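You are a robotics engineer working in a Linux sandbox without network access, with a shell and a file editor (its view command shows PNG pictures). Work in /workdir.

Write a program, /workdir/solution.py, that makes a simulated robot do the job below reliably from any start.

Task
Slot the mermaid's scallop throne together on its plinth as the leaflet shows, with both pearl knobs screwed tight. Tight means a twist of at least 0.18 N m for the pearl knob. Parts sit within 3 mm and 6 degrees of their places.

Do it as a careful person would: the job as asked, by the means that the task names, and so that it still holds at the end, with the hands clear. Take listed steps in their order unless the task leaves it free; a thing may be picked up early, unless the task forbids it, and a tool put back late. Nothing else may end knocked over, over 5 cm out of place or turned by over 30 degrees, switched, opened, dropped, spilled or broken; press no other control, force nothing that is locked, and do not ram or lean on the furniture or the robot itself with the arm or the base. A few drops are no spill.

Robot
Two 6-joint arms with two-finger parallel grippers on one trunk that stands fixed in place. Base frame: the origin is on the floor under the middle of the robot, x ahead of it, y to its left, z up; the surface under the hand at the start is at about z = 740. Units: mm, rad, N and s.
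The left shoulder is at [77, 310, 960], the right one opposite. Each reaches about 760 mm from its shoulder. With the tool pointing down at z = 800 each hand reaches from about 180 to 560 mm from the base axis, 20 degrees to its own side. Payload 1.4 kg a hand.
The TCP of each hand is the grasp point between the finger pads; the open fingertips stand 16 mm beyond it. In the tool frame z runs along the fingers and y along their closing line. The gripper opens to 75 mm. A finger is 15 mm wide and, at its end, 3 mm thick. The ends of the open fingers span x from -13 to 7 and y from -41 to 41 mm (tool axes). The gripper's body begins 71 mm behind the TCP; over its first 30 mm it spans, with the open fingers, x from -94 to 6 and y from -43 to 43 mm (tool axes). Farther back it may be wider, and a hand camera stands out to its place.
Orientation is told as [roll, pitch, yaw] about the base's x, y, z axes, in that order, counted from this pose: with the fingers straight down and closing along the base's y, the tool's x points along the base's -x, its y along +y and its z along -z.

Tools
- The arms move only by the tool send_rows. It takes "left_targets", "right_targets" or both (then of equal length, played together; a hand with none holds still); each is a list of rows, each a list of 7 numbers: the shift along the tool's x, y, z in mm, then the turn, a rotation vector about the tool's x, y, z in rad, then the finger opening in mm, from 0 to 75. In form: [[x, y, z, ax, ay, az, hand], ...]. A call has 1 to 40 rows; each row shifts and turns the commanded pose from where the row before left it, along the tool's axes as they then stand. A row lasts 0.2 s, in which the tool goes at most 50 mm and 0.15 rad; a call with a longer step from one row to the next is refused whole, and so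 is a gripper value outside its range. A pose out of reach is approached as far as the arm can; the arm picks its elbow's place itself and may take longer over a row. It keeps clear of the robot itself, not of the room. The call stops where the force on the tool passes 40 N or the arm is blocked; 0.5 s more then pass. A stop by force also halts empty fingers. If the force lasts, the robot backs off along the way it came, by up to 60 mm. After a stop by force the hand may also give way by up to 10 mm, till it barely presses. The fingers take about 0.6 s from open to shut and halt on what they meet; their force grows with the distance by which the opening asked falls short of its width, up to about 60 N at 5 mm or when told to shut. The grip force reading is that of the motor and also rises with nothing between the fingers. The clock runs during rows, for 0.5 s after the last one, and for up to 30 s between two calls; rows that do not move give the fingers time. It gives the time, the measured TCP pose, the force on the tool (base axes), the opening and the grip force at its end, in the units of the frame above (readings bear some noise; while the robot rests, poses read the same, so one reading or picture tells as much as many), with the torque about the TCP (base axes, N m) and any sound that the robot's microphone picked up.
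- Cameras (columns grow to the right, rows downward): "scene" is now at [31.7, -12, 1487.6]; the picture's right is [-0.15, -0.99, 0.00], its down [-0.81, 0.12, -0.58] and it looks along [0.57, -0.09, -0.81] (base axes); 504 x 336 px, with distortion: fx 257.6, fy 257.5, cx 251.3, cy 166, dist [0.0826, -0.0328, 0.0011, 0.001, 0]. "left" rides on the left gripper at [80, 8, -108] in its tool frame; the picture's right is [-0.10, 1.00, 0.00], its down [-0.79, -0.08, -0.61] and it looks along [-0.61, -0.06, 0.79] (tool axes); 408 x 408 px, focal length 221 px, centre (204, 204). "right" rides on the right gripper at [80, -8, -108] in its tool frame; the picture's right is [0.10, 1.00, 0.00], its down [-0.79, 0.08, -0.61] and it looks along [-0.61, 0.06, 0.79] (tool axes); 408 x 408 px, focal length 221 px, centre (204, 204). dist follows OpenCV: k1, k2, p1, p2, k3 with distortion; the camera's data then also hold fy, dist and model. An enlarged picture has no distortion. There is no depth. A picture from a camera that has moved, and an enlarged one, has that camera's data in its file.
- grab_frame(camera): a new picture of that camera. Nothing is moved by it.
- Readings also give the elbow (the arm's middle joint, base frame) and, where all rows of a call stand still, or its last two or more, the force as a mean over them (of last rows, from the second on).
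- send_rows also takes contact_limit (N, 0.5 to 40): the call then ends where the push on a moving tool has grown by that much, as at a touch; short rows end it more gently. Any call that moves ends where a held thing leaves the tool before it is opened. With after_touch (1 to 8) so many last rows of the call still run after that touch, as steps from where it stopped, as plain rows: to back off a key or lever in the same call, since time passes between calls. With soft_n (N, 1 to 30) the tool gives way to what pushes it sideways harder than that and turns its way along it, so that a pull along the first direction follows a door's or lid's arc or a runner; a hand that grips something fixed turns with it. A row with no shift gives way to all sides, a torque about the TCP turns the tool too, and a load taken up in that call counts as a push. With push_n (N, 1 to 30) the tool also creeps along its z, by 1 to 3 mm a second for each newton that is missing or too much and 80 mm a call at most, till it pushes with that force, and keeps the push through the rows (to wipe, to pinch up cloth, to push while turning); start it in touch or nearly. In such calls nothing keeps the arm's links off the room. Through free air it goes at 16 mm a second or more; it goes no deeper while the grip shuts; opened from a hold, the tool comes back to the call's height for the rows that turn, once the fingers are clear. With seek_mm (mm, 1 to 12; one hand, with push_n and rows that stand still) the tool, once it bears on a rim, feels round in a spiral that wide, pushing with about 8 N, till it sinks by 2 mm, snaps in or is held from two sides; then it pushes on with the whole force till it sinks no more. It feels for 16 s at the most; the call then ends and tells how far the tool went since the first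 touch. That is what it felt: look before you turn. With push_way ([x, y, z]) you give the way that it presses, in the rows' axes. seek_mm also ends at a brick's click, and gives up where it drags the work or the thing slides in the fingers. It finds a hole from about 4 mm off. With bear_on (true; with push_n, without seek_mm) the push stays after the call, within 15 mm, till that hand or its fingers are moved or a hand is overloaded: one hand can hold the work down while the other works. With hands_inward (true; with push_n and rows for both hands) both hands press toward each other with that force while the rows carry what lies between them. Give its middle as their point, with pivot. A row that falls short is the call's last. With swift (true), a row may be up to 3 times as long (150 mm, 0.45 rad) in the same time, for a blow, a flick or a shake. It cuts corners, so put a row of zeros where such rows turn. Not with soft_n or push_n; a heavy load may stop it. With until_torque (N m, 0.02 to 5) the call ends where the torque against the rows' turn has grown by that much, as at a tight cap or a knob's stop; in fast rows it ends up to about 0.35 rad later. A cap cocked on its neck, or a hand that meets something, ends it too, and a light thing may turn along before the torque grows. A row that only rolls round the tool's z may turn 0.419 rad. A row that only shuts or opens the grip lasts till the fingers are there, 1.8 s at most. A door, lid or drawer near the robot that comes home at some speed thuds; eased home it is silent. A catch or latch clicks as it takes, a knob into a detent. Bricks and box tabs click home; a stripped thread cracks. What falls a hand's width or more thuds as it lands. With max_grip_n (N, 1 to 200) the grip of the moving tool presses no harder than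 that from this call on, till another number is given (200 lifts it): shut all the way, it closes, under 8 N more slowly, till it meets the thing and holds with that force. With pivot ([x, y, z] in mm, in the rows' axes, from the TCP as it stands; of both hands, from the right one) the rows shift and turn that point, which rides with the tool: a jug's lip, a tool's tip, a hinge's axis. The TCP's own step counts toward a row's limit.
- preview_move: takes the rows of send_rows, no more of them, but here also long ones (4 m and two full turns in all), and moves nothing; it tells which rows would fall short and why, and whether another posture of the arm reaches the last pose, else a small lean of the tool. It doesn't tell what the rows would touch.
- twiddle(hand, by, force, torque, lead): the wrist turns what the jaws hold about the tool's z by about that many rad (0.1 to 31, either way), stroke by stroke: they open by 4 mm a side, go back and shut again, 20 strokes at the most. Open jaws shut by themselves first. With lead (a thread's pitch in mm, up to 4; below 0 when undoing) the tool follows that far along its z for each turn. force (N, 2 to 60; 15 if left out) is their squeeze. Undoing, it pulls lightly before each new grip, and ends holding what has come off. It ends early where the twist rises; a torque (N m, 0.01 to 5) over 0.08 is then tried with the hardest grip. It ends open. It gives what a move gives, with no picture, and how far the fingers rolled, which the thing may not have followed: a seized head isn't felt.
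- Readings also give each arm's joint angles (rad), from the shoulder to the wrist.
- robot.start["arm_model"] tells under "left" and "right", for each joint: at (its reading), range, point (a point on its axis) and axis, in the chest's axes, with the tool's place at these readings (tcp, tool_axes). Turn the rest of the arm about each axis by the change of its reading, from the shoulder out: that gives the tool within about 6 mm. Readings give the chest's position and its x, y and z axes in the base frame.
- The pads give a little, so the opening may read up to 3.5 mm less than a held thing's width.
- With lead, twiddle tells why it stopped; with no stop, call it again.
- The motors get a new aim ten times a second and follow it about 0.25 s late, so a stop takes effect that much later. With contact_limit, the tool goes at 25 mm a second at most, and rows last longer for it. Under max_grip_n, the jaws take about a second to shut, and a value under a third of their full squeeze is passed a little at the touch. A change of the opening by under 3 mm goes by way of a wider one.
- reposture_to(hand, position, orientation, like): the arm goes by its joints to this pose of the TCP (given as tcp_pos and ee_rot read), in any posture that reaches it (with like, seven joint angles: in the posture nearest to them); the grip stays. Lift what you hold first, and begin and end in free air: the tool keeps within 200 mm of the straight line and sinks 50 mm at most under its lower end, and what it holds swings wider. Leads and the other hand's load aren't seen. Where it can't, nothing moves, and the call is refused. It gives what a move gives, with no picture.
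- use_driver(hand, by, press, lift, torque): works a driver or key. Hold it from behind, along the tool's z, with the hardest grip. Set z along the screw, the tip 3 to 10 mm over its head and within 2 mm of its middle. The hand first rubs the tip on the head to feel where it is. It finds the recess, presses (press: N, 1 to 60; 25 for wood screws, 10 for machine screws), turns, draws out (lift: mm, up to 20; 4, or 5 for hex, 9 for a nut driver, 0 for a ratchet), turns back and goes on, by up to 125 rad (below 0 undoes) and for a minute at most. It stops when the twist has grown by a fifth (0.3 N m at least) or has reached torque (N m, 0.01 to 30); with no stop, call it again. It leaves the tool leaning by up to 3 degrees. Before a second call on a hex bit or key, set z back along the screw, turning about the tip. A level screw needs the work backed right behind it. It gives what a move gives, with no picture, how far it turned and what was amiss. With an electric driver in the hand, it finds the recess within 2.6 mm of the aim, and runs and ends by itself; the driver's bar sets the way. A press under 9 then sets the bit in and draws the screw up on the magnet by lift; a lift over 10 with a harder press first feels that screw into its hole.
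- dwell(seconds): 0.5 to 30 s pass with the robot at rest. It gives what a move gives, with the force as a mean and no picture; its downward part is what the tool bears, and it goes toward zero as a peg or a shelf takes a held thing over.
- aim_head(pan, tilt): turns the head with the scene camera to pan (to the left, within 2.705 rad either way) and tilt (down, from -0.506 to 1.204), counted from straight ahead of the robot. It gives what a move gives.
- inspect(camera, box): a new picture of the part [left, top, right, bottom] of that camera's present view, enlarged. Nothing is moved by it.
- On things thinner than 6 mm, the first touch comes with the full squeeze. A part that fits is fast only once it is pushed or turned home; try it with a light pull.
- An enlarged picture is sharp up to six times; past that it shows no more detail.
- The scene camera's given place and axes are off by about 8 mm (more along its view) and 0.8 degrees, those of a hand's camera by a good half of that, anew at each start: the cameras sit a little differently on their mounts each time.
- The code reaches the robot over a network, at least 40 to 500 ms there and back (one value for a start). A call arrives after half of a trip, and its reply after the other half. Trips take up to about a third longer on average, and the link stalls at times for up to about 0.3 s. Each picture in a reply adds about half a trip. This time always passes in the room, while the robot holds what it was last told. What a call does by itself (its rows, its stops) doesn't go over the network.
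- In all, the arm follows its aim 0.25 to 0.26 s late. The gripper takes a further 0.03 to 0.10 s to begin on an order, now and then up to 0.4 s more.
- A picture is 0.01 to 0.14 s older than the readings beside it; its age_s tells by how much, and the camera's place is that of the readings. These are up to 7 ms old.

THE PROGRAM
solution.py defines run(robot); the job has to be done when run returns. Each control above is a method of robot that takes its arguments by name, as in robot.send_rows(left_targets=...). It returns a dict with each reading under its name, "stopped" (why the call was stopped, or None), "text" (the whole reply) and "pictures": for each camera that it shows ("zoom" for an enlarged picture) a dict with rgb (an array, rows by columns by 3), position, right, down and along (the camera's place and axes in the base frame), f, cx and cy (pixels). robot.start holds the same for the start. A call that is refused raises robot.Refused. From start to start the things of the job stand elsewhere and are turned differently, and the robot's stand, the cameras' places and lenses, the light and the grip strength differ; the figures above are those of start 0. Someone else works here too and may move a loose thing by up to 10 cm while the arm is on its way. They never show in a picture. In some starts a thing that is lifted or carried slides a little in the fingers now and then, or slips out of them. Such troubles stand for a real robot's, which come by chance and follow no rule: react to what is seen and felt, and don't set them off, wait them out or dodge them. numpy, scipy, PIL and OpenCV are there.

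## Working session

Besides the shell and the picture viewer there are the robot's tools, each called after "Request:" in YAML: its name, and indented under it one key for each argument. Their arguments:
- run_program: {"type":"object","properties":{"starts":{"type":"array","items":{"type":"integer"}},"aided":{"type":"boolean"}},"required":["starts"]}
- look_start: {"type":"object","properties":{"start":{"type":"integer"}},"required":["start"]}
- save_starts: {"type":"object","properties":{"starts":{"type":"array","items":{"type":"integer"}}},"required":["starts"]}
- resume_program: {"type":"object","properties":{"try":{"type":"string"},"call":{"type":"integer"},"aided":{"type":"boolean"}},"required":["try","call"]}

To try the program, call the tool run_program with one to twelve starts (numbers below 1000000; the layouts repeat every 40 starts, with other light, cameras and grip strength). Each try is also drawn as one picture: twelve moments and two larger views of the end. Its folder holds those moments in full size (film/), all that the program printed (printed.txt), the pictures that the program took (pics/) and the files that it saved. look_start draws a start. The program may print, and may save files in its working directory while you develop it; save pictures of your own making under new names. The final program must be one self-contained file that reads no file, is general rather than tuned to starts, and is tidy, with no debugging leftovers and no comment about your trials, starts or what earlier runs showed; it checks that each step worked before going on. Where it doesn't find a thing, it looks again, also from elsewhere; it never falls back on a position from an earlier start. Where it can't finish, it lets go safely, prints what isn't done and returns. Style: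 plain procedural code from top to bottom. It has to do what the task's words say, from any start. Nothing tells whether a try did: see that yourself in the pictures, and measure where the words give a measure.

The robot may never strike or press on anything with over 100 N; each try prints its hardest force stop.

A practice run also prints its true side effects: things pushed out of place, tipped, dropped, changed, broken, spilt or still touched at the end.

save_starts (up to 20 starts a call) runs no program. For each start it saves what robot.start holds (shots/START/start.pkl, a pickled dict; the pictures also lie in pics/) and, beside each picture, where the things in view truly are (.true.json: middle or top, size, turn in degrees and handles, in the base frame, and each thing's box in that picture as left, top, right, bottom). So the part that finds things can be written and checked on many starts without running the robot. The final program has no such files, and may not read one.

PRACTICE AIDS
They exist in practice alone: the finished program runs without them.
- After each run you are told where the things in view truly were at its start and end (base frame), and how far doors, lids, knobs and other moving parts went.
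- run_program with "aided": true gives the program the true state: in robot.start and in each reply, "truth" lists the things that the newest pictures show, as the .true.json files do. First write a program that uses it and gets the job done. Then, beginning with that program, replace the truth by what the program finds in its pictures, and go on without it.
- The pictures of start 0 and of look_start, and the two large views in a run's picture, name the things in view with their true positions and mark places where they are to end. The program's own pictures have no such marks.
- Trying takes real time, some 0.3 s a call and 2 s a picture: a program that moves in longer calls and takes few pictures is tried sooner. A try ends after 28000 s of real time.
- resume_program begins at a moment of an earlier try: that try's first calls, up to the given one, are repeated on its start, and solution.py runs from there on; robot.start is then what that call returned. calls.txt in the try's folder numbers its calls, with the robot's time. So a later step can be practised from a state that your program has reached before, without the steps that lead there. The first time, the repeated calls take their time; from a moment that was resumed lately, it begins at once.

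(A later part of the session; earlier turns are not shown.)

```bash
cd /workdir && cat src/k_fit.py
```

```text
# ---------------------------------------------------------------- fitting the parts
# The joints are too soft and sticky to hit a slot outright. So a part goes in tilted: its lowest corner lands in the
# opening, is pushed against the opening's sides, and only then is the part set upright and pressed home.

def gauge(hand, name, goal):
    """Measures a held part against the plinth and what stands on it."""
    solids = np.vstack(form_of(name)['solids'])
    box = block(*np.c_[np.minimum(solids.min(0) - 15, (-70, -55, 0)), np.maximum(solids.max(0) + 10, (70, 55, 0))].ravel())
    points = np.vstack([carry(pose, box) for pose in (place(name), place('plinth') @ goal)])
    from_head = spot('plinth', points)
    from_hand, doubt = sight(hand, ['plinth'], points)
    if in_hand(hand, name, [from_hand, from_head] if doubt < CLEAR else [from_hand]).max() < .35:
        raise Trouble(f'the {name} is not seen in the fingers')
    if doubt >= CLEAR:
        pose, shares, _ = locate([from_head], form_of(name), place(name), (2, 2, 1.5, .7, .7, .7), [blockers([name])], 8)
        if shares[0] > .5:
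            learn_error(hand, pose @ inv(THINGS[name]['pose']))


def stage(pose, force, allowed=None, stride=3.):
    """A pose for a part, the force at its leading point, the miss that is allowed there, and the mm a row."""
    return pose, force, allowed, stride


def corner_stages(half, foot, depth, pitch, push, x, y):
    """For a foot that goes into a closed slot, with its corner at the signs x and y first."""
    point, corner = (half * x, 3 * y, foot), np.array([(half + .4) * x, 3.4 * y, foot + depth])

    def pose(along, across, z, share=1.):
        return tilted(point, corner - (along * x, across * y, -z), -8 * y * share, pitch * x * share)

    return point, [stage(pose(4.5, 3.4, 0), (0, 0, -2)), stage(pose(4.5, 0, -1), (0, 2.5 * y, -2), 5),
                   stage(pose(0, 0, -4), (push * x, 1.2 * y, -2), 5), stage(pose(0, 0, -7, 0), (x, y, -3), 4)]


def rail_stages(x, y):
    """For a rail, which drops into the panels' notches and is slid to and fro, tail down, till its own notches catch.

    The panels lean along with it at first, so each slide has to go well beyond the rail's place.
    """
    point = (0, 3 * y, 0)
    slides = [stage(tilted(point, (12 * way, 3 * y, z), 0, -pitch * x), (push * way, 0, -3.5), None, 2.)
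              for way, z, pitch in ((x, 16, 6), (-x, 11, 4), (x, 11, 3.5)) for push in (1, 2.5, 4)]
    return point, [stage(tilted(point, (-2 * x, 0, 30), -8 * y), (0, 0, -3)),
                   stage(tilted(point, (-2 * x, 3.4 * y, 29), -8 * y), (0, 2 * y, -3), 12),
                   stage(tilted(point, (-2 * x, 3 * y, 18), 0, -6 * x), (0, 0, -2), 9),
                   *slides, stage(tilted(point, (0, 3 * y, 4)), (0, 0, -2), 8)]


def seat_stages(x):
    """For the seat, whose holes catch on the front of the posts' tips."""
    point, rise = (0, POSTS[0][1], 0), POST_TOP - 80
    return point, [stage(tilted(point, (0, point[1] - 3, rise), 8), (0, 0, -2)),
                   stage(tilted(point, (0, point[1], rise - 1), 8), (.8 * x, 2.5, -2), 5),
                   stage(tilted(point, (0, point[1], rise - 3), 6), (-.8 * x, 2, -2), 5),
                   stage(tilted(point, (0, point[1], rise - 8)), (0, .5, -2), 4)]


def knob_stages(x):
    """For a knob, whose bore catches on the side of the post's tip."""
    point, rise = (0, 0, 0), POST_TOP - 87
    return point, [stage(tilted(point, (-4 * x, 0, rise + .5), 0, -10 * x), (0, 0, -2)),
                   stage(tilted(point, (x, 0, rise - 1), 0, -10 * x), (2 * x, 0, -2), 9),
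                   stage(tilted(point, (0, 0, rise - 4)), (.5 * x, 0, -3), 3.5)]


def ways_in(name, goal):
    """The ways to fit a part: each a leading point of it and a list of stages."""
    kind, signs = kind_of(name), list(product((-1, 1), (-1, 1)))
    if kind == 'panel':
        return [corner_stages(45, 0, 10, 3, 3, x, y) for x, y in signs]
    if kind == 'rail':
        return [rail_stages(x, -np.sign(goal[1, 3] * goal[1, 1])) for x in (-1, 1)]
    if kind in ('seat', 'knob'):
        return [(seat_stages if kind == 'seat' else knob_stages)(x) for x in (-1, 1)]
    return [corner_stages(6, -TENON, TENON, 5, 2, x, y) for x, y in signs if x < 0 or kind == 'pink']


def comfort(hand, name, goal, way, room):
    tools = [place('plinth') @ goal @ pose @ inv(THINGS[name]['pose']) for pose, *_ in way[1]]
    return (min(reach(hand, [frame(z=15) @ tool for tool in tools]).min(), 30)
            + 4 * min(clearance(claw(6), tool, room, 6.) for tool in tools))


def miss_of(name, goal):
    """The shift (mm) and the turn (degrees) of a part from its place."""
    step = to_step(inv(place('plinth') @ goal) @ place(name))
    return step[:3], np.degrees(step[3:])


def press_home(hand, name, goal, sag):
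    """Presses a part that has entered all the way down; tells whether it got there."""
    wiggle(hand, name, place('plinth') @ goal, (0, 0, -TENON * (name in IN_RIB_RACK)), sag, 2, push=6)
    if miss_of(name, goal)[0][2] > 4:
        return False
    gauge(hand, name, goal)
    x, y, z = miss_of(name, goal)[0]
    return max(abs(x), abs(y)) < 3 and -7 < z < 2.5


def insert(hand, name, goal, finish):
    """Works a held part into its place, trying one way after the other; returns the arm's sag there."""
    room = obstacles([name])
    ways = sorted(ways_in(name, goal), key=lambda way: -comfort(hand, name, goal, way, room))
    best = comfort(hand, name, goal, ways[0], room)
    ways = [way for way in ways if comfort(hand, name, goal, way, room) > best - 15]
    travel_over(hand, place('plinth') @ goal @ ways[0][1][0][0] @ inv(THINGS[name]['pose']), 32)
    gauge(hand, name, goal)
    for point, stages in (ways * 6)[:6]:
        bring(hand, name, frame(z=18) @ place('plinth') @ goal @ stages[0][0])
        bring(hand, name, frame(z=9) @ place('plinth') @ goal @ stages[0][0])
        gauge(hand, name, goal)
        home = place('plinth') @ goal
        for rise in (5, 3.5):
            bring(hand, name, frame(z=rise) @ home @ stages[0][0])
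        sag = lag(hand)
        for pose, force, allowed, stride in stages:
            x, y, z = carry(inv(home) @ place(name), point) - carry(pose, point)
            if z > -3 and (allowed or x * force[0] <= 0):
                bring(hand, name, home @ pose, stride, home[:3, :3] @ force, point, sag)
                x, y, z = carry(inv(home) @ place(name), point) - carry(pose, point)
                if allowed and max(abs(x), abs(y), z - 1) > allowed:
                    break
        else:
            if finish(hand, name, goal, sag):
                return sag
        bring(hand, name, place(name), sag=sag)
        shift(hand, (0, 0, 12 + (stages[0][0] - inv(home) @ place(name))[2, 3]), 4)
    raise Trouble(f'the {name} does not go in')


def measure_place(hand, name, goal):
    """How far (mm, degrees) a part that has been let go is from its place; a hand over it may help to see that."""
    put(name, place('plinth') @ goal, None)
    points = surround(name, 45)
    views = [spot('plinth', points)]
    if hand:
        from_hand, doubt = sight(hand, ['plinth'], points)
        views = [from_hand] + views if doubt < CLEAR else views
    put(name, place('plinth') @ goal, 'plinth')
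    if not (remeasure(name, views, (9, 9, .5, .5, .5, 6), 12) if name == 'cushion' else remeasure(name, views, (2,) * 6)):
        raise Trouble(f'the {name} is not seen in its place')
    return np.linalg.norm(miss_of(name, goal), axis=1)


def check_place(hand, name, goal):
    if (measure_place(hand, name, goal) > (2.6, 5.5)).any():
        raise Trouble(f'the {name} is not quite in its place')
```

```bash
cd /workdir && cat src/i_plan.py
```

```text
# ---------------------------------------------------------------- how things are held and where they go

PAD = 8.
RIBS = (('purple 1', 3), ('purple 2', -3), ('orange 1', 2), ('orange 2', -2), ('yellow 1', 1), ('yellow 2', -1), ('pink 1', 0))
IN_PLATE_RACK = {name: frame(0, y, 8) for name, y in zip(('rail 1', 'rail 2', 'panel 1', 'panel 2'), ROWS)}
IN_RIB_RACK = {name: frame(x, y, 22.3, pitch=2 * (name != 'pink 1')) for name, x, y in (
    ('purple 1', -75, -63), ('orange 2', -75, -21), ('pink 1', -75, 21), ('orange 1', -75, 63),
    ('yellow 2', 25, -63), ('purple 2', 25, 21), ('yellow 1', 25, 63))}
KNOBS = ('knob 1', 'knob 2')

# The places on the plinth, in the leaflet's order; a part fits each of its places in any of the ways listed.
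PLACES = {'panel 1': [frame(-45, 0, 10, yaw=yaw) for yaw in (90, -90)],
          'panel 2': [frame(45, 0, 10, yaw=yaw) for yaw in (90, -90)],
          'rail 1': [frame(0, 28, 50, yaw=yaw) for yaw in (0, 180)],
          'rail 2': [frame(0, -28, 50, yaw=yaw) for yaw in (0, 180)],
          'seat': [frame(z=80)],
          **{name: [frame(*post, 87, yaw=yaw) for yaw in range(0, 360, 20)] for name, post in zip(KNOBS, POSTS)},
          **{name: [frame(21 * k, 40, 103, yaw=yaw) for yaw, fits in ((0, k >= 0), (180, k <= 0)) if fits] for name, k in RIBS},
          'cushion': [frame(0, -8, 87, yaw=yaw) for yaw in (0, 180)]}


def pinches(x, y, z, tilts, yaws=(0, 180)):
    """Poses of the tool with the middle of its pads at a point."""
    return [frame(x, y, z, pitch=tilt, yaw=yaw) @ DOWN @ frame(z=-PAD) for tilt in tilts for yaw in yaws]


def tilt_of(pose):
    return np.degrees(np.arccos(np.clip(-np.array(pose)[..., 2, 2], -1, 1)))


GRIPS = dict(panel=pinches(0, 0, 59, range(-30, 31, 10)), rail=pinches(0, 0, 21, range(-30, 31, 10)),
             seat=pinches(0, 40, 18, range(-20, 21, 10)),
             knob=pinches(0, 0, 11.5, (0,), range(0, 360, 15)), cushion=pinches(0, 0, 13, (0, -15, 15)),
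             **{colour: pinches(x + 2 * np.sin(np.radians(lean)), 0, z + 2, range(-50, 51, 5))
                for colour, (x, z, _, _, lean) in HEADS.items()})
FAR_GRIPS = dict(knob=GRIPS['knob'] + pinches(0, 0, 13, (25, 15, -15, -25, -35), range(0, 360, 15)),
                 cushion=[grip for x in (0, -22, 22) for grip in pinches(x, 0, 13, (15, 0, -15, -25, -35, -45))])
HANDLES = {'yellow 2': pinches(13, 0, 48, range(-30, 31, 15)), 'pink 1': pinches(0, 0, 52, range(-40, 41, 10)),
           'rail 1': GRIPS['rail']}
THICKNESS = dict(seat=22, knob=26, cushion=54)
OPENINGS = dict(seat=44, knob=48, cushion=75)
FROM_ABOVE = [[frame(z=30)]]


def kind_of(name):
    return THINGS[name]['kind']


def later(name):
    return list(PLACES)[list(PLACES).index(name) + 1:]


def places_of(name):
    """A part's places on the plinth; those on the seat go by where the seat has come to lie."""
    if THINGS['seat']['on'] == 'plinth' and name in later(KNOBS[-1]):
        return [THINGS['seat']['pose'] @ inv(PLACES['seat'][0]) @ goal for goal in PLACES[name]]
    return PLACES[name]


def leaning(name, goal):
    """The cushion goes down with its front edge first, so that the fingers keep clear of the ribs."""
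    if name != 'cushion':
        return np.eye(4)
    front = -goal[1, 1]
    return frame(y=25 * front) @ frame(roll=-12 * front) @ frame(y=-25 * front)


def thickness(name):
    return THICKNESS.get(kind_of(name), 6)


def open_for(name):
    return OPENINGS.get(kind_of(name), 20)


def jaws_room(pose, opening, room):
    """How clear the gripper is at a pose and on its way down to it."""
    form = (claw if opening < 25 else gripper)(round(opening))
    return min(over_table(form, pose) + 3, *[clearance(form, frame(z=rise) @ pose, room, 8.) for rise in (0, 20, 45)])


def passages(name, goal):
    """For each way of fitting a part, the poses from its place that take the most of an arm's reach."""
    if name == 'cushion':
        return FROM_ABOVE
    return [[frame(z=20) @ stages[0][0], frame(z=15)] for _, stages in ways_in(name, goal)]


def reach_by(hand, poses, ways, grips):
    """The arm's leeway for each grip on a thing at each of the poses, by the best of the ways."""
    return np.max([np.min([reach(hand, np.array(poses)[:, None] @ step @ np.array(grips)) for step in way], 0) for way in ways], 0)


def best_grip(name, grips, goals, start=None, room=None, hands=SIDES, ways=None):
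    """The merit, hand, grip and goal that give the most reach and room at a thing's place and at one of its goals."""
    start, room = place(name) if start is None else start, room or obstacles(family(name))
    options = []
    for hand in hands:
        near = reach_by(hand, [start], FROM_ABOVE, grips)[0]
        for goal, ways_there in zip(goals, ways or [FROM_ABOVE] * len(goals)):
            far = np.minimum(near, reach_by(hand, [goal], ways_there, grips)[0])
            options += [(min(spare, 35) + .02 * spare - tilt_of(grip) ** 2 / 110, hand, grip, goal)
                        for spare, grip in zip(far, grips) if spare > 6]
    best = None
    for merit, hand, grip, goal in sorted(options, key=lambda option: -option[0]):
        if best and merit < best[0]:
            break
        gaps = [jaws_room(start @ grip, open_for(name), room)]
        if gaps[0] > 1:
            gaps.append(jaws_room(goal @ grip, thickness(name) + 7, room))
        merit -= 3 * sum(6 - min(room_left, 6) for room_left in gaps)
        if min(gaps) > 1 and (not best or merit > best[0]):
            best = merit, hand, grip, goal
    return best


def fitters(name, plinth, room):
    """The hands that may fit a part; a knob needs a wrist with room to turn at its place."""
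    return [hand for hand in SIDES if name not in KNOBS or stroke_of(hand, name, plinth, room)[0] >= 40]


def final_grip(name, start, plinth, room):
    """The best grip for taking a part from start to its place."""
    goals = [plinth @ goal @ leaning(name, goal) for goal in places_of(name)]
    return best_grip(name, GRIPS[kind_of(name)], goals, start, room, fitters(name, plinth, room),
                     [passages(name, goal) for goal in places_of(name)])


# ---------------------------------------------------------------- where to build

@lru_cache
def ground_plan(kind):
    """The corners and the sides of a shape as seen from above."""
    hull = ConvexHull(np.vstack(SHAPES[kind]['solids'])[:, :2])
    return np.c_[hull.points[hull.vertices], np.zeros(len(hull.vertices)), np.ones(len(hull.vertices))].T, hull.equations


def apart(name, poses, other_name, other_pose):
    """The gap on the table between a thing at each of the poses and another thing."""
    (corners, sides), (other_corners, other_sides) = ground_plan(kind_of(name)), ground_plan(kind_of(other_name))
    poses = inv(other_pose) @ np.array(poses)
    return np.maximum((other_sides @ (poses @ corners)[..., (0, 1, 3), :]).min(-1).max(-1),
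                      (sides @ (np.linalg.inv(poses) @ other_corners)[..., (0, 1, 3), :]).min(-1).max(-1))


def beyond_table(name, poses):
    return (ROBOT['table'] @ (np.array(poses) @ ground_plan(kind_of(name))[0])[..., (0, 1, 3), :]).max((-1, -2))


def on_table(*skip):
    return [name for name, thing in THINGS.items() if thing['on'] is None and name not in skip]


def slide_path(start, goal, count=6, bend=1):
    """A board's poses from start to goal; it goes sideways and turns near the robot (bend 1) or far from it (-1)."""
    (x, y), turn = (goal - start)[:2, 3], wrap(heading(goal) - heading(start))
    shares = np.arange(1, count + 1) / count
    early, late = 1 - (1 - shares) ** 1.45, shares ** 1.45
    ahead, aside = (early, late) if x * bend < 0 else (late, early)
    return [frame(x * a, y * b) @ start @ frame(yaw=turn * b) for a, b in zip(ahead, aside)]


def tow_path(start, goal, post, count):
    """The plinth's poses while one post is led to its place.

    The plinth trails behind the post, and the pads' friction can turn it only a little more or less than that.
    """
    pin, poses = frame(*post), [start]
    for wanted in slide_path(start @ pin, goal @ pin, count):
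        now = poses[-1] @ pin
        x, y = (inv(now) @ wanted)[:2, 3]
        trail, hold = np.degrees((post[0] * y - post[1] * x, 28 * np.hypot(x, y))) / 20000
        turn = np.clip(wrap(heading(goal) - heading(now)), trail - hold, trail + hold)
        poses.append(frame(*wanted[:3, 3], yaw=heading(now) + turn) @ inv(pin))
    return poses[1:]


def path_of(name, goal, bend=1):
    """A board's poses on its way to a goal; the plinth is towed by its posts in turn."""
    if name != 'plinth':
        return slide_path(place(name), goal, bend=bend)
    poses = [place(name)]
    for post, count in zip(POSTS * 2, (4, 2, 1)):
        poses += tow_path(poses[-1], goal, post, count)
    return poses[1:]


def cramp(name, paths, others):
    """By how many mm a board's paths come too near to other things, given with their poses."""
    worst = np.zeros(len(paths))
    for other_name, pose in others:
        wanted = np.minimum(apart(name, place(name), other_name, pose) + np.linspace(-3, 12, paths.shape[1]), 18)
        worst = np.maximum(worst, (wanted - apart(name, paths, other_name, pose)).max(-1))
    return worst


def ease(hand, poses, grips, ways=FROM_ABOVE):
    """How comfortable each grip is on a thing at each of the poses."""
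    return (np.minimum(reach_by(hand, poses, ways, grips), 40) - tilt_of(grips) ** 2 / 110).astype(np.float32)


def merits(plinths, racks, names):
    """For each pair of places of the plinth and the rib rack, the comfort of the steps, mainly of the hardest."""
    steps = []
    for name in names:
        grips, best = GRIPS[kind_of(name)], np.full((len(plinths), len(racks)), -999, np.float32)
        if name in IN_RIB_RACK:
            room = [obstacle(form_of(rib), place(rib)) for rib in later(name) if rib in IN_RIB_RACK]
        else:
            room = obstacles([*BOARDS, *PLACES])
        if kind_of(name) not in FAR_GRIPS:
            grips = [grip for grip in grips if jaws_room(place(name) @ grip, open_for(name), room) > 2] or grips
        for hand in SIDES:
            there = np.max([ease(hand, plinths @ goal @ leaning(name, goal), grips, passages(name, goal))
                            for goal in PLACES[name][:2]], 0)
            if name in IN_RIB_RACK:
                here = ease(hand, racks @ IN_RIB_RACK[name], grips)
            else:
                here = ease(hand, [place(name)], grips) + (999 if kind_of(name) in FAR_GRIPS else 10)
            for k in range(len(grips)):
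                np.maximum(best, np.minimum(there[:, k, None], here[:, k]), out=best)
        steps.append(best)
    hardest = np.min(steps, 0)
    return hardest - 1.5 * (14 - hardest).clip(0) + np.mean(steps, 0) - 40


def choices(name, goals, fixed, bend=1):
    """Those of a board's goals that lie on the table and have a way to them, their paths and their costs."""
    start = place(name)
    goals = np.array([start, *goals])
    goals = goals[beyond_table(name, goals) < max(30, beyond_table(name, start) + 1)]
    paths = np.array([path_of(name, goal, bend) for goal in goals])
    costs = 2 * cramp(name, paths, [(other_name, place(other_name)) for other_name in fixed])
    costs += np.minimum(2 * cramp(name, paths, [('cushion', place('cushion'))]), 12)
    costs[0] = -4
    costs += .15 * beyond_table(name, goals).clip(0) + np.array([gap(start, goal) for goal in goals]) @ (.03, .16)
    return goals[costs < 40], paths[costs < 40], costs[costs < 40]


AT_HOME = np.array([46, 28])  # mm and degrees from its first place within which the rib rack has to end


def homes():
    """Places of the rib rack that count as its first one."""
    return np.array([frame(x, y) @ ROBOT['rack home'] @ frame(yaw=turn) for x in range(-36, 1, 12)
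                     for y in range(-24, 37, 12) for turn in range(-24, 25, 8) if np.hypot(x, y) < 39])


def home_costs(racks):
    """How far from home each place of the rib rack is, and how awkward it is to take the last rib there."""
    away = np.array([gap(ROBOT['rack home'], rack) for rack in racks])
    last = racks @ IN_RIB_RACK['pink 1']
    easy = np.max([ease(hand, last, GRIPS['pink']).max(1) for hand in SIDES], 0)
    return 25 - easy.clip(None, 25) + away @ (.2, .2) + 999 * (away >= AT_HOME).any(1)


def return_costs(racks):
    """How hard it would be to draw the rib rack home from each of its places."""
    easy = np.max([ease(hand, racks @ IN_RIB_RACK['pink 1'], HANDLES['pink 1']).max(1) for hand in SIDES], 0)
    turns = np.array([gap(ROBOT['rack home'], rack)[1] for rack in racks])
    return 3 * (18 - easy).clip(0) + (turns - 30).clip(0)


def plan_places():
    """Where to draw the rib rack and then the plinth, so that the arms reach all that they have to."""
    x, y, yaw = *place('rib rack')[:2, 3], heading(place('rib rack'))
    fixed = on_table('rib rack', 'plinth', 'cushion', *KNOBS)
    racks, _, rack_costs = choices('rib rack', [frame(x - near, y + left, TABLE, yaw=yaw + turn) for near in range(15, 196, 15)
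                                                for left in range(-150, 76, 15) for turn in range(-24, 37, 12)], fixed + ['plinth'])
    plinths, paths, costs = choices('plinth', [frame(x, y, TABLE, yaw=yaw) for x in range(290, 480, 12)
                                               for y in range(-240, 60, 12) for yaw in range(-110, -9, 10)], fixed)
    costs += np.min([cost + 2 * (20 - apart('plinth', plinths, 'rib rack', home)).clip(0)
                     for home, cost in zip(homes(), home_costs(homes()))], 0)
    costs += [.22 * max(0, heading(plinth) + 55) for plinth in plinths]  # the head should see the ribs' faces
    score = merits(paths[:, -1], racks, PLACES) - costs[:, None] - rack_costs
    best = -np.inf, None, None
    for k in np.argsort(-score.max(0)):
        better = np.nonzero(score[:, k] > best[0])[0]
        if len(better):
            total = score[better, k] - 2 * cramp('plinth', paths[better], [('rib rack', racks[k])])
            best = max(best, (total.max(), plinths[better[total.argmax()]], racks[k]), key=lambda plan: plan[0])
    return best[1:]


def rib_merit(name, rack):
    """The merit of a rib's best grip when it's its turn, with the rack at a pose."""
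    plinth, waiting = place('plinth'), family('rib rack')
    parts = [(form_of(rib), plinth @ places_of(rib)[0] if name in later(rib) else rack @ THINGS[rib]['pose'])
             for rib in waiting[1:] if rib != name]
    room = obstacles(waiting) + [obstacle(*part) for part in parts + [(form_of('rib rack'), rack)]]
    return (final_grip(name, rack @ THINGS[name]['pose'], plinth, room) or [-99])[0]


def rack_move(names, goals, more_costs):
    """The best of these places of the rib rack for fitting the named ribs, and the bend of the way to it."""
    options = {}
    for bend in (1, -1):
        racks, _, costs = choices('rib rack', goals, on_table('rib rack', 'cushion'), bend)
        costs += more_costs(racks) - merits(place('plinth')[None], racks, names)[0].clip(None, 0) / 2
        for cost, rack in zip(costs, racks):
            if cost < options.get(rack.tobytes(), [np.inf])[0]:
                options[rack.tobytes()] = cost, rack, bend
    best = np.inf, None, None
    for cost, rack, bend in sorted(options.values(), key=lambda option: option[0])[:120]:
        for name in names:
            if cost < best[0]:
                cost += max(0, 15 - rib_merit(name, rack))
        if cost < best[0]:
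            best = cost, rack, bend
    return best[1:]


def nearer_plate_rack():
    """Where the plate rack should stand: where it does, or a little nearer if its last panel is hard to reach."""
    goals = [frame(x, y) @ place('plate rack') @ frame(yaw=turn) for x in (-24, -36) for y in (-12, 0, 12) for turn in (-10, 0, 10)]
    goals, _, costs = choices('plate rack', goals, on_table('plate rack', 'cushion'))
    easy = ease('right', goals @ IN_PLATE_RACK['panel 2'], pinches(0, 0, 59, (-10, 0, 10))).max(1)
    return goals[(easy.clip(None, 20) - costs).argmax()]
```

```bash
cd /workdir && cat src/g_motion.py src/m_knob.py
```

```text
# ---------------------------------------------------------------- moving the arms
# An arm's aim is the pose, as read, that it was last told to take.

UP = np.array([0, 0, 1.])


def act(control, **arguments):
    ROBOT['reply'] = getattr(ROBOT['controls'], control)(**arguments)
    return ROBOT['reply']


def line(a, b, stride, least=1):
    """Poses from a to b, at most stride mm apart."""
    step = between(a, b)
    count = max(least, int(max(np.linalg.norm(step[:3]) / stride, np.linalg.norm(step[3:]) / .1)) + 1)
    return [nudged(a, step * (k + 1) / count) for k in range(count)]


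def play(hand, aims, **options):
    """Leads an arm's aim through these poses, one a row; tells whether it ran to the end."""
    arm = ARMS[hand]
    rows = [[*to_step(inv(a) @ b).tolist(), float(arm['opening'])] for a, b in zip([arm['aim']] + aims, aims)]
    for first in range(0, len(rows), 40):
        reply = act('send_rows', **{hand + '_targets': rows[first:first + 40]}, **options)
        if reply['stopped'] or 'out of reach' in reply['text']:
            arm['aim'] = read_pose(hand)
            return False
    arm['aim'] = aims[-1]
    return True


def grip(hand, opening, force=200):
    ARMS[hand]['opening'] = opening
    play(hand, [ARMS[hand]['aim']] * 2, max_grip_n=force)


def lag(hand):
    """The step from the tool to its aim, which in free air is the joints' sag and friction."""
    return between(read_pose(hand), ARMS[hand]['aim'])


def glide(hand, pose, stride=15.):
    """Moves the tool straight to a true pose, with the lag that it has."""
    return play(hand, line(ARMS[hand]['aim'], nudged(as_read(hand, pose), lag(hand)), stride))


def shift(hand, step, stride=15.):
    """Moves the aim by a step in the base's axes."""
    aim = ARMS[hand]['aim']
    return play(hand, line(aim, nudged(aim, np.r_[step, np.zeros(6 - len(step))]), stride))


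def lift(hand, height, stride=6.):
    """Raises the tool straight up, as far as the arm reaches."""
    aim = ARMS[hand]['aim']
    way = line(aim, frame(z=height) @ aim, stride)
    play(hand, way[:max(1, np.append(leeway(hand, np.array(way)) > 2, False).argmin())])


def settle(hand, pose, within=1.5, tries=3):
    """Makes up for the joints' sag and friction till the tool rests at a true pose."""
    for _ in range(tries):
        miss = between(tool_pose(hand), pose)
        if np.linalg.norm(miss * (1, 1, .6, 50, 50, 50)) < within:
            break
        shift(hand, .8 * miss)


def relax(hand):
    """Takes the load off the joints."""
    play(hand, line(ARMS[hand]['aim'], read_pose(hand), 15))


def pressing(hand, aim, force, point):
    """The aim that makes the soft joints press with this force (N) at a point, while the tool stays where it is."""
    joints = solve(hand, aim)[0]
    wrench = np.r_[force, np.cross(point - aim[:3, 3], force)] / 1000
    return links(hand, joints + jacobian(hand, joints).T @ wrench / STIFFNESS)[-1]


def swing(hand, start, end, up, inward):
    """Poses by the joints from start to end; on the way the shoulder turns up and inward by so many rad."""
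    a, b = solve(hand, np.array([start, end]))[0]
    count = 3
    while True:
        times = np.linspace(0, 1, count + 1)
        eased = times - .8 * np.sin(2 * np.pi * times) / (2 * np.pi)
        direct = a + np.outer(eased, b - a)
        joints = direct + np.outer(np.sin(np.pi * times), (inward, -up, -.3 * up, .7 * up, 0, 0))
        joints = joints.clip(np.minimum(direct, LOWEST + .15), np.maximum(direct, HIGHEST - .15))
        poses = [start] + [links(hand, angles)[-1] for angles in joints[1:-1]] + [end]
        longest = (np.max([gap(*pair) for pair in zip(poses, poses[1:])], 0) / (48, 8.3)).max()
        if longest < 1:
            return poses[1:]
        count = int(count * longest) + 1


def outward(hand, point):
    ray = (point - shoulder(hand)) * (1, 1, 0)
    return ray / np.linalg.norm(ray)


def load(hand):
    """The shape of the gripper and what it holds."""
    return joined([(claw(round(max(width(hand), ARMS[hand]['opening']))), np.eye(4))]
                  + [(form_of(name), THINGS[name]['pose']) for name in family(hand)[1:]])


def route(hand, *ends):
    """The shortest clear way between two aims: the room that it lacks (mm, as a negative number), and its aims."""
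    form, room = load(hand), obstacles(family(hand))

    def room_at(aim):
        true = nudged(aim, arm_error(hand, aim))
        return min(clearance(form, true, room), over_table(form, true))

    exits = []
    for end in ends:
        least, across = min(room_at(end) - 2, 12), np.cross(outward(hand, end[:3, 3]), UP)
        ways = [(0, [], end)]
        for height in (40, 80, 120):
            for lean in (0, .15, .3):
                top = nudged(end, np.r_[height * UP, lean * across])
                way = line(end, top, 20)
                if leeway(hand, np.array(way)).min() > 5 and min(map(room_at, way)) > least:
                    ways.append((height, way, top))
                    break
        exits.append(ways)
    best = None
    choices = sorted(product(*exits, (0, .15, .3, .5), (0, .2, .4)),
                     key=lambda choice: choice[0][0] + choice[1][0] + 400 * choice[2] + 700 * choice[3])
    for (_, way_out, start), (_, way_in, end), *arc in choices:
        middle, spare = swing(hand, start, end, *arc), 0.
        floors = [(aim, room_at(aim) - 2) for aim in (start, end)]
        for aim in middle[:-1]:
            spare = min(spare, room_at(aim) - min(30, *[floor + .25 * gap(aim, near)[0] for near, floor in floors]))
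            if best and spare <= best[0]:
                break
        else:
            best = spare, way_out + middle + way_in[-2::-1] + [ends[1]] * bool(way_in)
            if spare == 0:
                break
    return best


def parking(hand):
    """A pose out of the way and out of the head camera's sight."""
    return pointing((260, -390 * SIDES[hand], 1130), 0, 35)


def clear_way(hand, pose):
    """The aims that lead to a true pose, if need be by way of the parking pose."""
    start, end, aside = ARMS[hand]['aim'], as_read(hand, pose), as_read(hand, parking(hand))
    spare, aims = route(hand, start, end)
    if spare < -12 and min(gap(aside, start)[0], gap(aside, end)[0]) > 60:
        (first, way_out), (second, way_back) = route(hand, start, aside), route(hand, aside, end)
        if min(first, second) > spare + 3:
            spare, aims = min(first, second), way_out + way_back
    if spare < -22 or leeway(hand, end) < 0:
        raise Trouble(f'the {hand} arm has no clear way')
    return aims


def travel(hand, pose):
    """Takes the tool to a true pose; where a joint comes to its end, it finds a new way from there."""
    for _ in range(3):
        if np.any(np.array(gap(read_pose(hand), ARMS[hand]['aim'])) > (12, 3)):
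            ARMS[hand]['aim'] = read_pose(hand)
        if play(hand, clear_way(hand, pose)):
            return
        if ROBOT['reply']['stopped']:
            break
    raise Trouble(f'the {hand} arm was stopped on its way')


def travel_over(hand, pose, rise):
    """Takes the tool to rise mm over a true pose, or a little lower where the arm doesn't reach so high."""
    poses = [frame(z=rise - less) @ pose for less in (0, 5, 10, 15)]
    travel(hand, poses[np.append(reach(hand, poses[:-1]) > 5, True).argmax()])


def park(hand):
    if gap(tool_pose(hand), parking(hand))[0] > 60:
        travel(hand, parking(hand))


def other(hand):
    return 'left' if hand == 'right' else 'right'


# ---------------------------------------------------------------- screwing the knobs on

KNOB_GRIP = GRIPS['knob'][0]
FREE_TURNS = 5.3
WIND_UP = 2.6  # degrees, about 0.3 N m beyond the wrist's friction


def stroke_of(hand, name, plinth, room):
    """Half of the wrist's longest stroke round a knob's place, in degrees, and that place turned to its middle."""
    goals = [PLACES[name][0] @ frame(yaw=-turn) for turn in range(0, 360, 10)]
    tools = plinth @ np.array(goals) @ KNOB_GRIP
    fine = [spare > 16 and clearance(gripper(40), tool, room, 3.) >= 3
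            for tool, spare in zip(frame(z=5) @ tools, reach(hand, frame(z=20) @ tools))]
    runs = [(fine[first:] + fine + [False]).index(False) for first in range(len(goals))]
    half = 5 * (max(runs) - 1)
    return half, goals[np.argmax(runs)] @ frame(yaw=-half)


def roll(hand, tool, start, end, sag, stride, push=0., **options):
    """Rolls the tool about its axis from start to end degrees, stride degrees a row; tells whether it got there."""
    aims = []
    for angle in np.linspace(start, end, int(abs(end - start) / stride) + 2):
        pose = tool @ frame(yaw=angle)
        aims.append(pressing(hand, nudged(as_read(hand, pose), sag), -push * UP, pose[:3, 3]))
    return play(hand, line(ARMS[hand]['aim'], aims[0], 6) + aims[1:], **options)


def start_thread(hand, name, goal, sag):
    """Turns a knob that sits on its post's tip by one stroke; tells whether it then withstands a pull."""
    roll(hand, frame(z=6) @ place('plinth') @ goal @ inv(THINGS[name]['pose']), 0, THINGS[name]['stroke'], sag, 8, 3)
    low = place(name)
    bring(hand, name, frame(z=3) @ low, 3, (0, 0, 4), sag=sag)
    if place(name)[2, 3] - low[2, 3] < 5:
        return True
    shift(hand, (0, 0, 10))
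    return False


def roll_of(hand, tool):
    return wrap(heading(tool) - heading(tool_pose(hand)))


def close_on(hand, name, tool, angle, force):
    """Opens the fingers, rolls them round a knob to an angle and shuts them on it; returns the arm's sag there."""
    grip(hand, 42)
    roll(hand, tool, roll_of(hand, tool), angle, lag(hand) * (.5, .5, .5, 0, 0, 0), 16, swift=True)
    settle(hand, tool @ frame(yaw=angle), 2., 2)
    sag = lag(hand)
    grip(hand, 0, force)
    if not holds(hand, name):
        raise Trouble(f'the {name} is not on its post')
    return sag


def set_on(hand, name):
    """Sets a held knob on its post and starts its thread."""
    THINGS[name]['pose'][:3, :3] = inv(KNOB_GRIP)[:3, :3]
    THINGS[name]['stroke'], goal = stroke_of(hand, name, place('plinth'), obstacles([name]))
    sag = insert(hand, name, goal, start_thread)
    bring(hand, name, place(name), sag=sag)
    put(name, frame(z=1) @ place('plinth') @ goal, 'plinth')
    THINGS[name]['to turn'] = FREE_TURNS * 360 - THINGS[name]['stroke']


def come_to(name):
    """Brings the handier hand round a knob on its post; returns it, the middle of its stroke and half of that stroke."""
    strokes = {hand: stroke_of(hand, name, place('plinth'), obstacles([name])) for hand in SIDES}
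    there = {hand: gap(tool_pose(hand), place(name) @ KNOB_GRIP)[0] < 12 for hand in SIDES}
    hand = max(SIDES, key=lambda side: strokes[side][0] + 15 * there[side])
    half, THINGS[name]['pose'] = strokes[hand]
    if half < 20:
        raise Trouble(f'no hand can turn the {name}')
    if not there[hand]:
        if there[other(hand)]:
            draw_off(other(hand), 42)
        approach(hand, name, KNOB_GRIP)
    return hand, THINGS[name]['pose'], half


def run_down(name):
    """Turns a knob down till it's just clear of the seat, which one knob alone would tip."""
    hand, goal, half = come_to(name)
    tool, count = frame(z=2) @ place('plinth') @ goal @ KNOB_GRIP, int(np.ceil(THINGS[name]['to turn'] / half / 2))
    half = THINGS[name]['to turn'] / count / 2
    for _ in range(count):
        sag = close_on(hand, name, tool, -half, 10)
        roll(hand, tool, -half, half, sag, 16, swift=True)
        THINGS[name]['to turn'] -= 2 * half
    draw_off(hand, 42)


def twist_home(hand, name, tool, half):
    """One stroke in small steps with the hardest grip; tells whether the knob withstood the full twist."""
    sag, angle, step, firm = close_on(hand, name, tool, -half, 200), -half, 2.5, 0
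    while angle < half - step:
        roll(hand, tool, angle, angle + step, sag, 5)
        angle += step
        wound = -np.degrees(lag(hand)[5])
        firm = firm + 1 if wound > WIND_UP else 0
        if firm == 2:
            break
        step = np.interp(wound, (1.2, 1.8, WIND_UP), (8, 3, .7))
    relax(hand)
    return firm == 2


def tighten(name):
    """Tightens a knob; the twist shows in how far the soft wrist winds up."""
    hand, goal, half = come_to(name)
    for _ in range(6):
        if twist_home(hand, name, frame(z=2) @ place('plinth') @ goal @ KNOB_GRIP, half):
            return draw_off(hand, 42)
        spot('plinth', surround('plinth', 30))
    raise Trouble(f'the {name} does not get tight')
```

```bash
cd /workdir && cat src/n_job.py src/z_run.py; cat t39.py
```

```text
# ---------------------------------------------------------------- the job

def lay_cushion(hand, goal):
    """Lays the cushion on the seat, front edge first."""
    name, leant = 'cushion', goal @ leaning('cushion', goal)
    travel_over(hand, place('plinth') @ leant @ inv(THINGS[name]['pose']), 45)
    for rise in (22, 9):
        bring(hand, name, frame(z=rise) @ place('plinth') @ leant)
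        gauge(hand, name, goal)
    for rise in (5, 3.5):
        bring(hand, name, frame(z=rise) @ place('plinth') @ leant)
    settle(hand, frame(z=2) @ place('plinth') @ leant @ inv(THINGS[name]['pose']), 1.)
    sag = lag(hand)
    bring(hand, name, frame(z=-2) @ place(name), 3, (0, 0, -1.5), sag=sag)
    let_go(hand, name, 'plinth', sag)
    try:
        measure_place(hand, name, goal)
    except Trouble:
        put(name, flat(place(name)), None)
        raise


def centre_cushion():
    """Where the cushion lies off its place, shuts the fingers lightly on it and slides it over, watching it go."""
    name, goal = 'cushion', THINGS['cushion']['goal']
    grips = frame(z=10) @ frame(roll=12 * goal[1, 1]) @ frame(z=-7.5) @ np.array(GRIPS[name])
    options = [(ease(hand, [place(name)], [pose])[0, 0] - gap(tool_pose(hand), place(name) @ pose)[0] / 20, hand, pose)
               for hand in SIDES for pose in grips]
    _, hand, grip_pose = max(options, key=lambda option: option[0])
    for limit in (1.8, 2., 2.2, 2.4):
        if (np.linalg.norm(miss_of(name, goal), axis=1) < (limit, 4)).all():
            return
        approach(hand, name, grip_pose, 62)
        grip(hand, 0, 6)
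        for _ in range(7):
            measure_place(hand, name, goal)
            miss = between(place(name), place('plinth') @ goal) * (1, 1, 0, 0, 0, 1)
            if np.hypot(*miss[:2]) < 1.1 and abs(miss[5]) < .04:
                break
            shift(hand, .6 * miss)
        draw_off(hand, 62)
        measure_place(hand, name, goal)
    check_place(hand, name, goal)


def fit(name):
    """Takes a part from where it is and fits it."""
    if kind_of(name) in FAR_GRIPS and THINGS[name]['on'] is None:
        lay_ready(name)
    elif THINGS[name]['on'] == 'rib rack':
        (return_rack if name == 'pink 1' else ready_rack)(name)
    hand = THINGS[name]['on']
    if hand not in SIDES:
        option = final_grip(name, place(name), place('plinth'), obstacles([name]))
        if not option:
            raise Trouble(f'no hand can fit the {name}')
        _, hand, grip_pose, target = option
        THINGS[name]['goal'] = min(places_of(name), key=lambda pose: gap(place('plinth') @ pose, target)[1])
        take(hand, name, grip_pose)
    goal = THINGS[name]['goal']
    if name in KNOBS:
        set_on(hand, name)
    elif name == 'cushion':
        lay_cushion(hand, goal)
    else:
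        let_go(hand, name, 'plinth', insert(hand, name, goal, press_home))
        check_place(hand, name, goal)


def arrange():
    """Draws the racks and the plinth to where the arms can work at them, and clears their ways first."""
    draw_rack('plate rack', nearer_plate_rack(), 'rail 1')
    plinth, rack = plan_places()
    for name in (*KNOBS, 'cushion'):
        stow(name, plinth, rack)
    draw_rack('rib rack', rack, 'yellow 2')
    draw_plinth(plinth)


def lay_ready(name):
    stow(name, place('plinth'), place('rib rack'))


def ready_rack(name):
    """Draws the rib rack to a better place, if this rib can't well be fitted from where it stands."""
    if rib_merit(name, place('rib rack')) < 0:
        goals = [frame(x, y) @ place('rib rack') @ frame(yaw=turn) for x in range(-100, 61, 20) for y in range(-80, 101, 20)
                 for turn in (-24, -12, 0, 12, 24)]
        goal, bend = rack_move([rib for rib, _ in RIBS[:-1] if THINGS[rib]['on'] == 'rib rack'], goals, return_costs)
        draw_rack('rib rack', goal, 'yellow 2', bend=bend)


def return_rack(name):
    """Draws the rib rack back to about where it stood, by its last rib."""
    for _ in range(3):
        goal, bend = rack_move([name], homes(), home_costs)
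        slack = np.clip(AT_HOME - gap(ROBOT['rack home'], goal), (6, 4), (12, 8))
        draw_rack('rib rack', goal, name, slack, bend)
        if (gap(ROBOT['rack home'], place('rib rack')) < AT_HOME).all():
            return
    raise Trouble('the rib rack is not back in its place')


def check_seat():
    """Measures where the tightening has left the plinth and the seat."""
    for hand in SIDES:
        park(hand)
    find_board('plinth')
    check_place(None, 'seat', PLACES['seat'][0])


def check_throne():
    """Takes the hands away and makes sure that the parts on the seat are still in their places."""
    for hand in SIDES:
        park(hand)
    find_board('plinth')
    view = head_view(surround('plinth', 10))
    for name in later(KNOBS[-1]):
        if not remeasure(name, [view], (1,) * 6) or (np.linalg.norm(miss_of(name, THINGS[name]['goal']), axis=1) > (3, 6)).any():
            print(f'The {name} may be out of its place.')


STEPS = [(arrange,), (lay_ready, 'cushion'), *[(fit, name) for name in ('panel 1', 'panel 2', 'rail 1', 'rail 2', 'seat')],
         *[(step, name) for name in KNOBS for step in (fit, run_down)], *[(tighten, name) for name in (KNOBS[1], *KNOBS)],
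         (check_seat,), (lay_ready, 'cushion'), *[(fit, name) for name in later(KNOBS[-1])], (centre_cushion,), (check_throne,)]


def persist(step, *names):
    """Does a step; where it goes wrong, looks at the table again and has another go."""
    for attempt in range(8):
        try:
            if attempt:
                look_again()
            return step(*names)
        except Exception as trouble:
            print(f'Trouble: {trouble}')
    raise Trouble('the attempts are used up')


def free_spot(hand, name):
    """The nearest clear place on the table where a hand can set down what it holds."""
    held = THINGS[name]['pose']
    foot = -np.vstack(form_of(name)['solids'])[:, 2].min()
    spots = np.array([frame(x, y, TABLE + foot, yaw=yaw) for x in range(260, 600, 30) for y in range(-450, 420, 30)
                      for yaw in range(0, 360, 30)])
    gaps = np.min([apart(name, spots, thing, place(thing)) for thing in on_table()], 0)
    spare = reach(hand, frame(z=35) @ spots @ inv(held))
    merit = gaps.clip(None, 50) + spare.clip(None, 30) - 999 * (beyond_table(name, spots) > -40)
    return spots[(merit - .02 * np.linalg.norm((spots - place(name))[:, :3, 3], axis=1)).argmax()]


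def give_up(steps):
    """Sets down what the hands hold, takes them away, and tells which steps are left."""
    for hand in ARMS:
        try:
            back_off(hand)
            for name in family(hand)[1:]:
                THINGS[name]['spot'] = free_spot(hand, name)
                set_down(hand, name)
            park(hand)
        except Exception as trouble:
            print(f'Trouble: {trouble}')
    print('Not done: ' + ', '.join(' '.join([step.__name__.replace('_', ' '), *names]) for step, *names in steps))
def run(robot):
    steps = list(STEPS)
    try:
        set_up(robot)
        while steps:
            persist(*steps[0])
            steps.pop(0)
        print('The throne is built.')
    except Exception as trouble:
        print(f'Giving up: {trouble}')
        give_up(steps)
import glob,re,numpy as np
np.set_printoptions(precision=1,suppress=True,linewidth=200)
V=lambda s:np.array(s.split(),float)
rows=[]
for f in sorted(glob.glob('runs/03[3-79]_*/log.txt')):
    for blk in open(f).read().split('STEP ')[1:]:
        h=blk.split('\n')[0].split(' ',1)[1]
        if not re.match(r'fit (purple|orange|yellow|pink|panel)',h): continue
        L=[l for l in blk.split('\n') if re.match(r'\s+(bring|wiggled)',l)]
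        B=[[V(x) for x in re.findall(r'\[([^\]]*)\]',l)] if 'bring' in l else None for l in L]
        for k,b in enumerate(B):
            if b and np.allclose(b[0],(0,0,-2),atol=.05):
                seq=[]
                for c in B[k+1:]:
                    if c is None: ok=True;break
                    if not c[0].any(): ok=False;break
                    seq.append(c)
                else: continue
                sy=-np.sign(b[3][0]);sx=np.sign(b[3][1])
                s2=seq[0][2] if seq and abs(seq[0][0][0])<.1 else np.full(3,np.nan)
                rows.append((h.startswith('fit panel'),ok,b[2][0]*sx,b[2][1]*sy,b[2][2],s2[0]*sx,s2[1]*sy,s2[2],len(seq),B[k-1][2][1]*sy,sy))
R=np.array(rows,float)
for p in (0,1):
    r=R[R[:,0]==p];print('panel' if p else 'rib',len(r),r[:,1].mean())
    for col,nm in ((3,'land y'),(2,'land x'),(6,'stage2 y')):
        e=[-9,-3,-2,-1,0,1,2,3,20]
        print(' ',nm,[f"{a}..{b}: {int(r[m,1].sum())}/{m.sum()}" for a,b in zip(e,e[1:]) for m in [(r[:,col]>=a)&(r[:,col]<b)]])
    e=[-9,-3,-2,-1,0,1,2,3,20]
    print('  caught y by land y',[f"{a}..{b}: {int((r[m,6]<2.5).sum())}/{m.sum()}" for a,b in zip(e,e[1:]) for m in [(r[:,3]>=a)&(r[:,3]<b)&np.isfinite(r[:,6])]])
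    print('  caught y by land x',[f"{a}..{b}: {int((r[m,6]<2.5).sum())}/{m.sum()}" for a,b in zip(e,e[1:]) for m in [(r[:,2]>=a)&(r[:,2]<b)&np.isfinite(r[:,6])&(r[:,3]<1.5)]])
    print('  mean land',r[:,2:5].mean(0),r[:,2:5].std(0),'by side',[(s,r[r[:,10]==s,1].mean().round(2),r[r[:,10]==s,3].mean().round(1),(r[:,10]==s).sum()) for s in (-1,1)])
```

```bash
cd /workdir && python3 t39.py | head -30; cat src/f_survey.py | sed -n 95,195p
```

```text
rib 173 0.6011560693641619
  land y ['-9..-3: 0/0', '-3..-2: 0/0', '-2..-1: 5/6', '-1..0: 11/14', '0..1: 32/46', '1..2: 34/56', '2..3: 13/28', '3..20: 9/23']
  land x ['-9..-3: 1/4', '-3..-2: 6/19', '-2..-1: 24/50', '-1..0: 19/36', '0..1: 11/13', '1..2: 17/23', '2..3: 15/16', '3..20: 11/12']
  stage2 y ['-9..-3: 0/0', '-3..-2: 0/0', '-2..-1: 0/0', '-1..0: 0/0', '0..1: 0/0', '1..2: 2/2', '2..3: 16/20', '3..20: 82/144']
  caught y by land y ['-9..-3: 0/0', '-3..-2: 0/0', '-2..-1: 0/6', '-1..0: 3/14', '0..1: 4/45', '1..2: 2/55', '2..3: 0/28', '3..20: 0/21']
  caught y by land x ['-9..-3: 0/1', '-3..-2: 0/6', '-2..-1: 2/33', '-1..0: 1/16', '0..1: 1/9', '1..2: 3/17', '2..3: 1/8', '3..20: 0/4']
  mean land [-0.2  1.4 -0.9] [1.9 1.3 1.1] by side [(-1, np.float64(0.71), np.float64(1.4), np.int64(75)), (1, np.float64(0.52), np.float64(1.5), np.int64(98))]
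panel 48 0.9375
  land y ['-9..-3: 0/0', '-3..-2: 0/0', '-2..-1: 2/2', '-1..0: 3/3', '0..1: 22/25', '1..2: 13/13', '2..3: 4/4', '3..20: 1/1']
  land x ['-9..-3: 3/3', '-3..-2: 6/6', '-2..-1: 8/9', '-1..0: 8/9', '0..1: 13/14', '1..2: 3/3', '2..3: 2/2', '3..20: 2/2']
  stage2 y ['-9..-3: 0/0', '-3..-2: 0/0', '-2..-1: 0/0', '-1..0: 0/0', '0..1: 0/0', '1..2: 3/3', '2..3: 19/20', '3..20: 22/24']
  caught y by land y ['-9..-3: 0/0', '-3..-2: 0/0', '-2..-1: 1/2', '-1..0: 2/3', '0..1: 6/25', '1..2: 2/13', '2..3: 2/3', '3..20: 0/1']
  caught y by land x ['-9..-3: 0/2', '-3..-2: 1/5', '-2..-1: 4/8', '-1..0: 2/7', '0..1: 3/13', '1..2: 0/3', '2..3: 1/2', '3..20: 0/1']
  mean land [-0.6  0.8 -1.3] [1.7 0.9 1. ] by side [(-1, np.float64(0.95), np.float64(0.7), np.int64(40)), (1, np.float64(0.88), np.float64(0.8), np.int64(8))]
    return np.isin(labels, 1 + np.nonzero(np.bincount(labels[beside], minlength=count)[1:] > 300)[0])


def board_on_map(chart, name):
    """The best match of a board's outline and holes anywhere on the map."""
    base, form = form_of(name), whole(name)
    turns = (0,) if name == 'seat' else (0, 180)
    trials = []
    for y in (-420, -80, 260):
        for yaw in range(0, 360 // len(turns), 5):
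            pose = frame(430, y, TABLE, yaw=yaw)
            edges = seen_edges(chart, base, pose, [])
            trials.append((edges[edges[:, 2] < 25], pose))
    fits = [locate([chart], form, flat(pose) @ frame(yaw=turn), NEAR_TABLE, [[]])
            for pose in sweep(chart, trials, 180, 3, 8) for turn in turns]
    fits = sorted(fits, key=lambda fit: -fit[1][0])[:4]
    fits = [locate([chart], form, flat(pose), NEAR_TABLE, [[]], 18, (-4, -2, 0, 2, 4))
            for pose, _, _ in fits]
    return max(fits, key=lambda fit: fit[1][0])


def cushion_on_map(chart):
    """The largest patch of deep red, if it's about the cushion's size."""
    red, green, blue = np.moveaxis(cv2.GaussianBlur(chart['image'], (0, 0), 1) + 3, 2, 0)
    mask = (red > 2.1 * green) & (blue > .85 * green) & (blue < .75 * red) & ~covered(chart, family('rib rack')[1:])
    patches = cv2.findContours(cv2.morphologyEx(mask.astype(np.uint8), cv2.MORPH_OPEN, np.ones((5, 5))),
                               cv2.RETR_EXTERNAL, cv2.CHAIN_APPROX_NONE)[0]
    patch = max(patches, key=cv2.contourArea, default=None)
    if patch is None or not 2800 < cv2.contourArea(patch) * MAP_SCALE ** 2 < 7000:
        return None
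    moments = cv2.moments(patch)
    middle = map_point(chart, (moments['m10'] / moments['m00'], moments['m01'] / moments['m00']), 9)
    yaw = -90 - np.degrees(np.arctan2(2 * moments['mu11'], moments['mu20'] - moments['mu02'])) / 2
    return frame(*middle[:2], TABLE, yaw=yaw)


def knobs_on_map(chart):
    """Pale domes of a knob's size that stand on the table and fall off to all sides, the clearest first."""
    image = cv2.GaussianBlur(chart['image'], (0, 0), 1) + 5
    light, tint = np.log(image.mean(2)), image / image.mean(2, keepdims=True)
    bare, boards = bare_table(chart), covered(chart, on_boards())
    coloured = abs(tint - np.median(tint[bare], 0)).max(2) > .12
    glow = cv2.GaussianBlur(light, (0, 0), 5) - cv2.GaussianBlur(light, (0, 0), 9)
    found = []
    for row, column in zip(*np.nonzero((glow == cv2.dilate(glow, np.ones((15, 15)))) & (glow > .005) & ~boards)):
        rings = np.array([ring(row, column, radius) for radius in (4, 7, 10, 12, 14, 22)]).round().astype(int)
        rings = tuple(rings.clip(0, np.array(bare.shape) - 1).transpose(2, 0, 1))
        fall = light[rings][0] - light[rings][2:5].min(0)
        beside = light[rings][5][bare[rings][5]]
        if (len(beside) > 3 and (bare | boards)[rings][5].mean() > .45 and (coloured & ~boards)[rings][:4].mean() < .08
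                and light[rings][0].mean() > np.median(beside) - .06):
            found.append((np.percentile(fall, 15), frame(*map_point(chart, (column, row), 16)[:2], TABLE)))
    return [pose for fall, pose in sorted(found, key=lambda knob: -knob[0]) if fall > .05]


def longest_side(outline, way):
    """The pose on an outline's longest side that faces about this way, with its x pointing outward."""
    hull = ConvexHull(outline)
    lengths = np.linalg.norm(np.diff(hull.points[hull.simplices], axis=1)[:, 0], axis=1)
    x, y, offset = hull.equations[(lengths * (hull.equations[:, :2] @ way > .8)).argmax()]
    return frame(z=TABLE, yaw=np.degrees(np.arctan2(y, x))) @ frame(-offset)


def note_fixture(name, solid, pose, step):
    SHAPES[name], THINGS[name] = wire([solid], step), dict(kind=name, on=None, pose=pose)


def note_clutter(chart):
    """Notes the table's outline, the wall at its right, and whatever else stands on it to keep clear of."""
    known = covered(chart, THINGS, 8)
    free = cv2.morphologyEx((bare_table(chart) | known).astype(np.uint8), cv2.MORPH_CLOSE, np.ones((9, 9)))
    hull = cv2.convexHull(cv2.findNonZero(bare_table(chart).astype(np.uint8)))
    table = [map_point(chart, pixel, 0)[:2] for pixel in hull[:, 0]]
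    ROBOT['table'] = ConvexHull(table).equations
    note_fixture('wall', block(12, 200, -100, 900, 0, 700), longest_side(table, (0, -1)), 100.)
    inside = cv2.erode(cv2.fillConvexPoly(np.zeros_like(free), hull, 1), np.ones((13, 13)))
    rest = cv2.morphologyEx(inside & (1 - free), cv2.MORPH_OPEN, np.ones((11, 11)))
    for number, patch in enumerate(cv2.findContours(rest, cv2.RETR_EXTERNAL, cv2.CHAIN_APPROX_SIMPLE)[0]):
        outline = [map_point(chart, pixel, 0)[:2] for pixel in cv2.approxPolyDP(cv2.convexHull(patch), 3, True)[:, 0]]
        if len(outline) > 2 and np.ptp(outline, axis=0)[1] > 250:
            pose = longest_side(outline, (-1, 0))
            corners = carry(inv(pose), layers(outline, TABLE))
            foot = corners[corners[:, 0] > -25, 1]
            leaflet = [block(-200, front, foot.min(), foot.max(), z, z) for front, z in ((0, 0), (-125, 270))]
            note_fixture(f'leaflet {number}', np.vstack(leaflet), pose, 15.)
        elif len(outline) > 2:
            note_fixture(f'clutter {number}', layers(outline, 0, 35), frame(z=TABLE), 15.)


def level_head():
    """Corrects the head camera's height and tilt, so that the boards that it has found lie flat on the table."""
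    rows, misses = [], []
    for pose in map(place, BOARDS):
        rows += [np.r_[1, pose[0, 3] - 430, pose[1, 3]] / 1.5, (0, 125, 0), (0, 0, 125)]
        misses += [(pose[2, 3] - TABLE) / 1.5, -125 * pose[0, 2], -125 * pose[1, 2]]
    rise, slope_x, slope_y = np.linalg.lstsq(np.array(rows), misses, rcond=None)[0]
    correction = frame(430, 0, TABLE) @ from_step(np.r_[0, 0, -rise, -slope_y, slope_x, 0]) @ frame(-430, 0, -TABLE)
    ROBOT['head'] = correction @ ROBOT['head']
    for name in BOARDS:
        put(name, flat(correction @ place(name)), None)
    return correction
```

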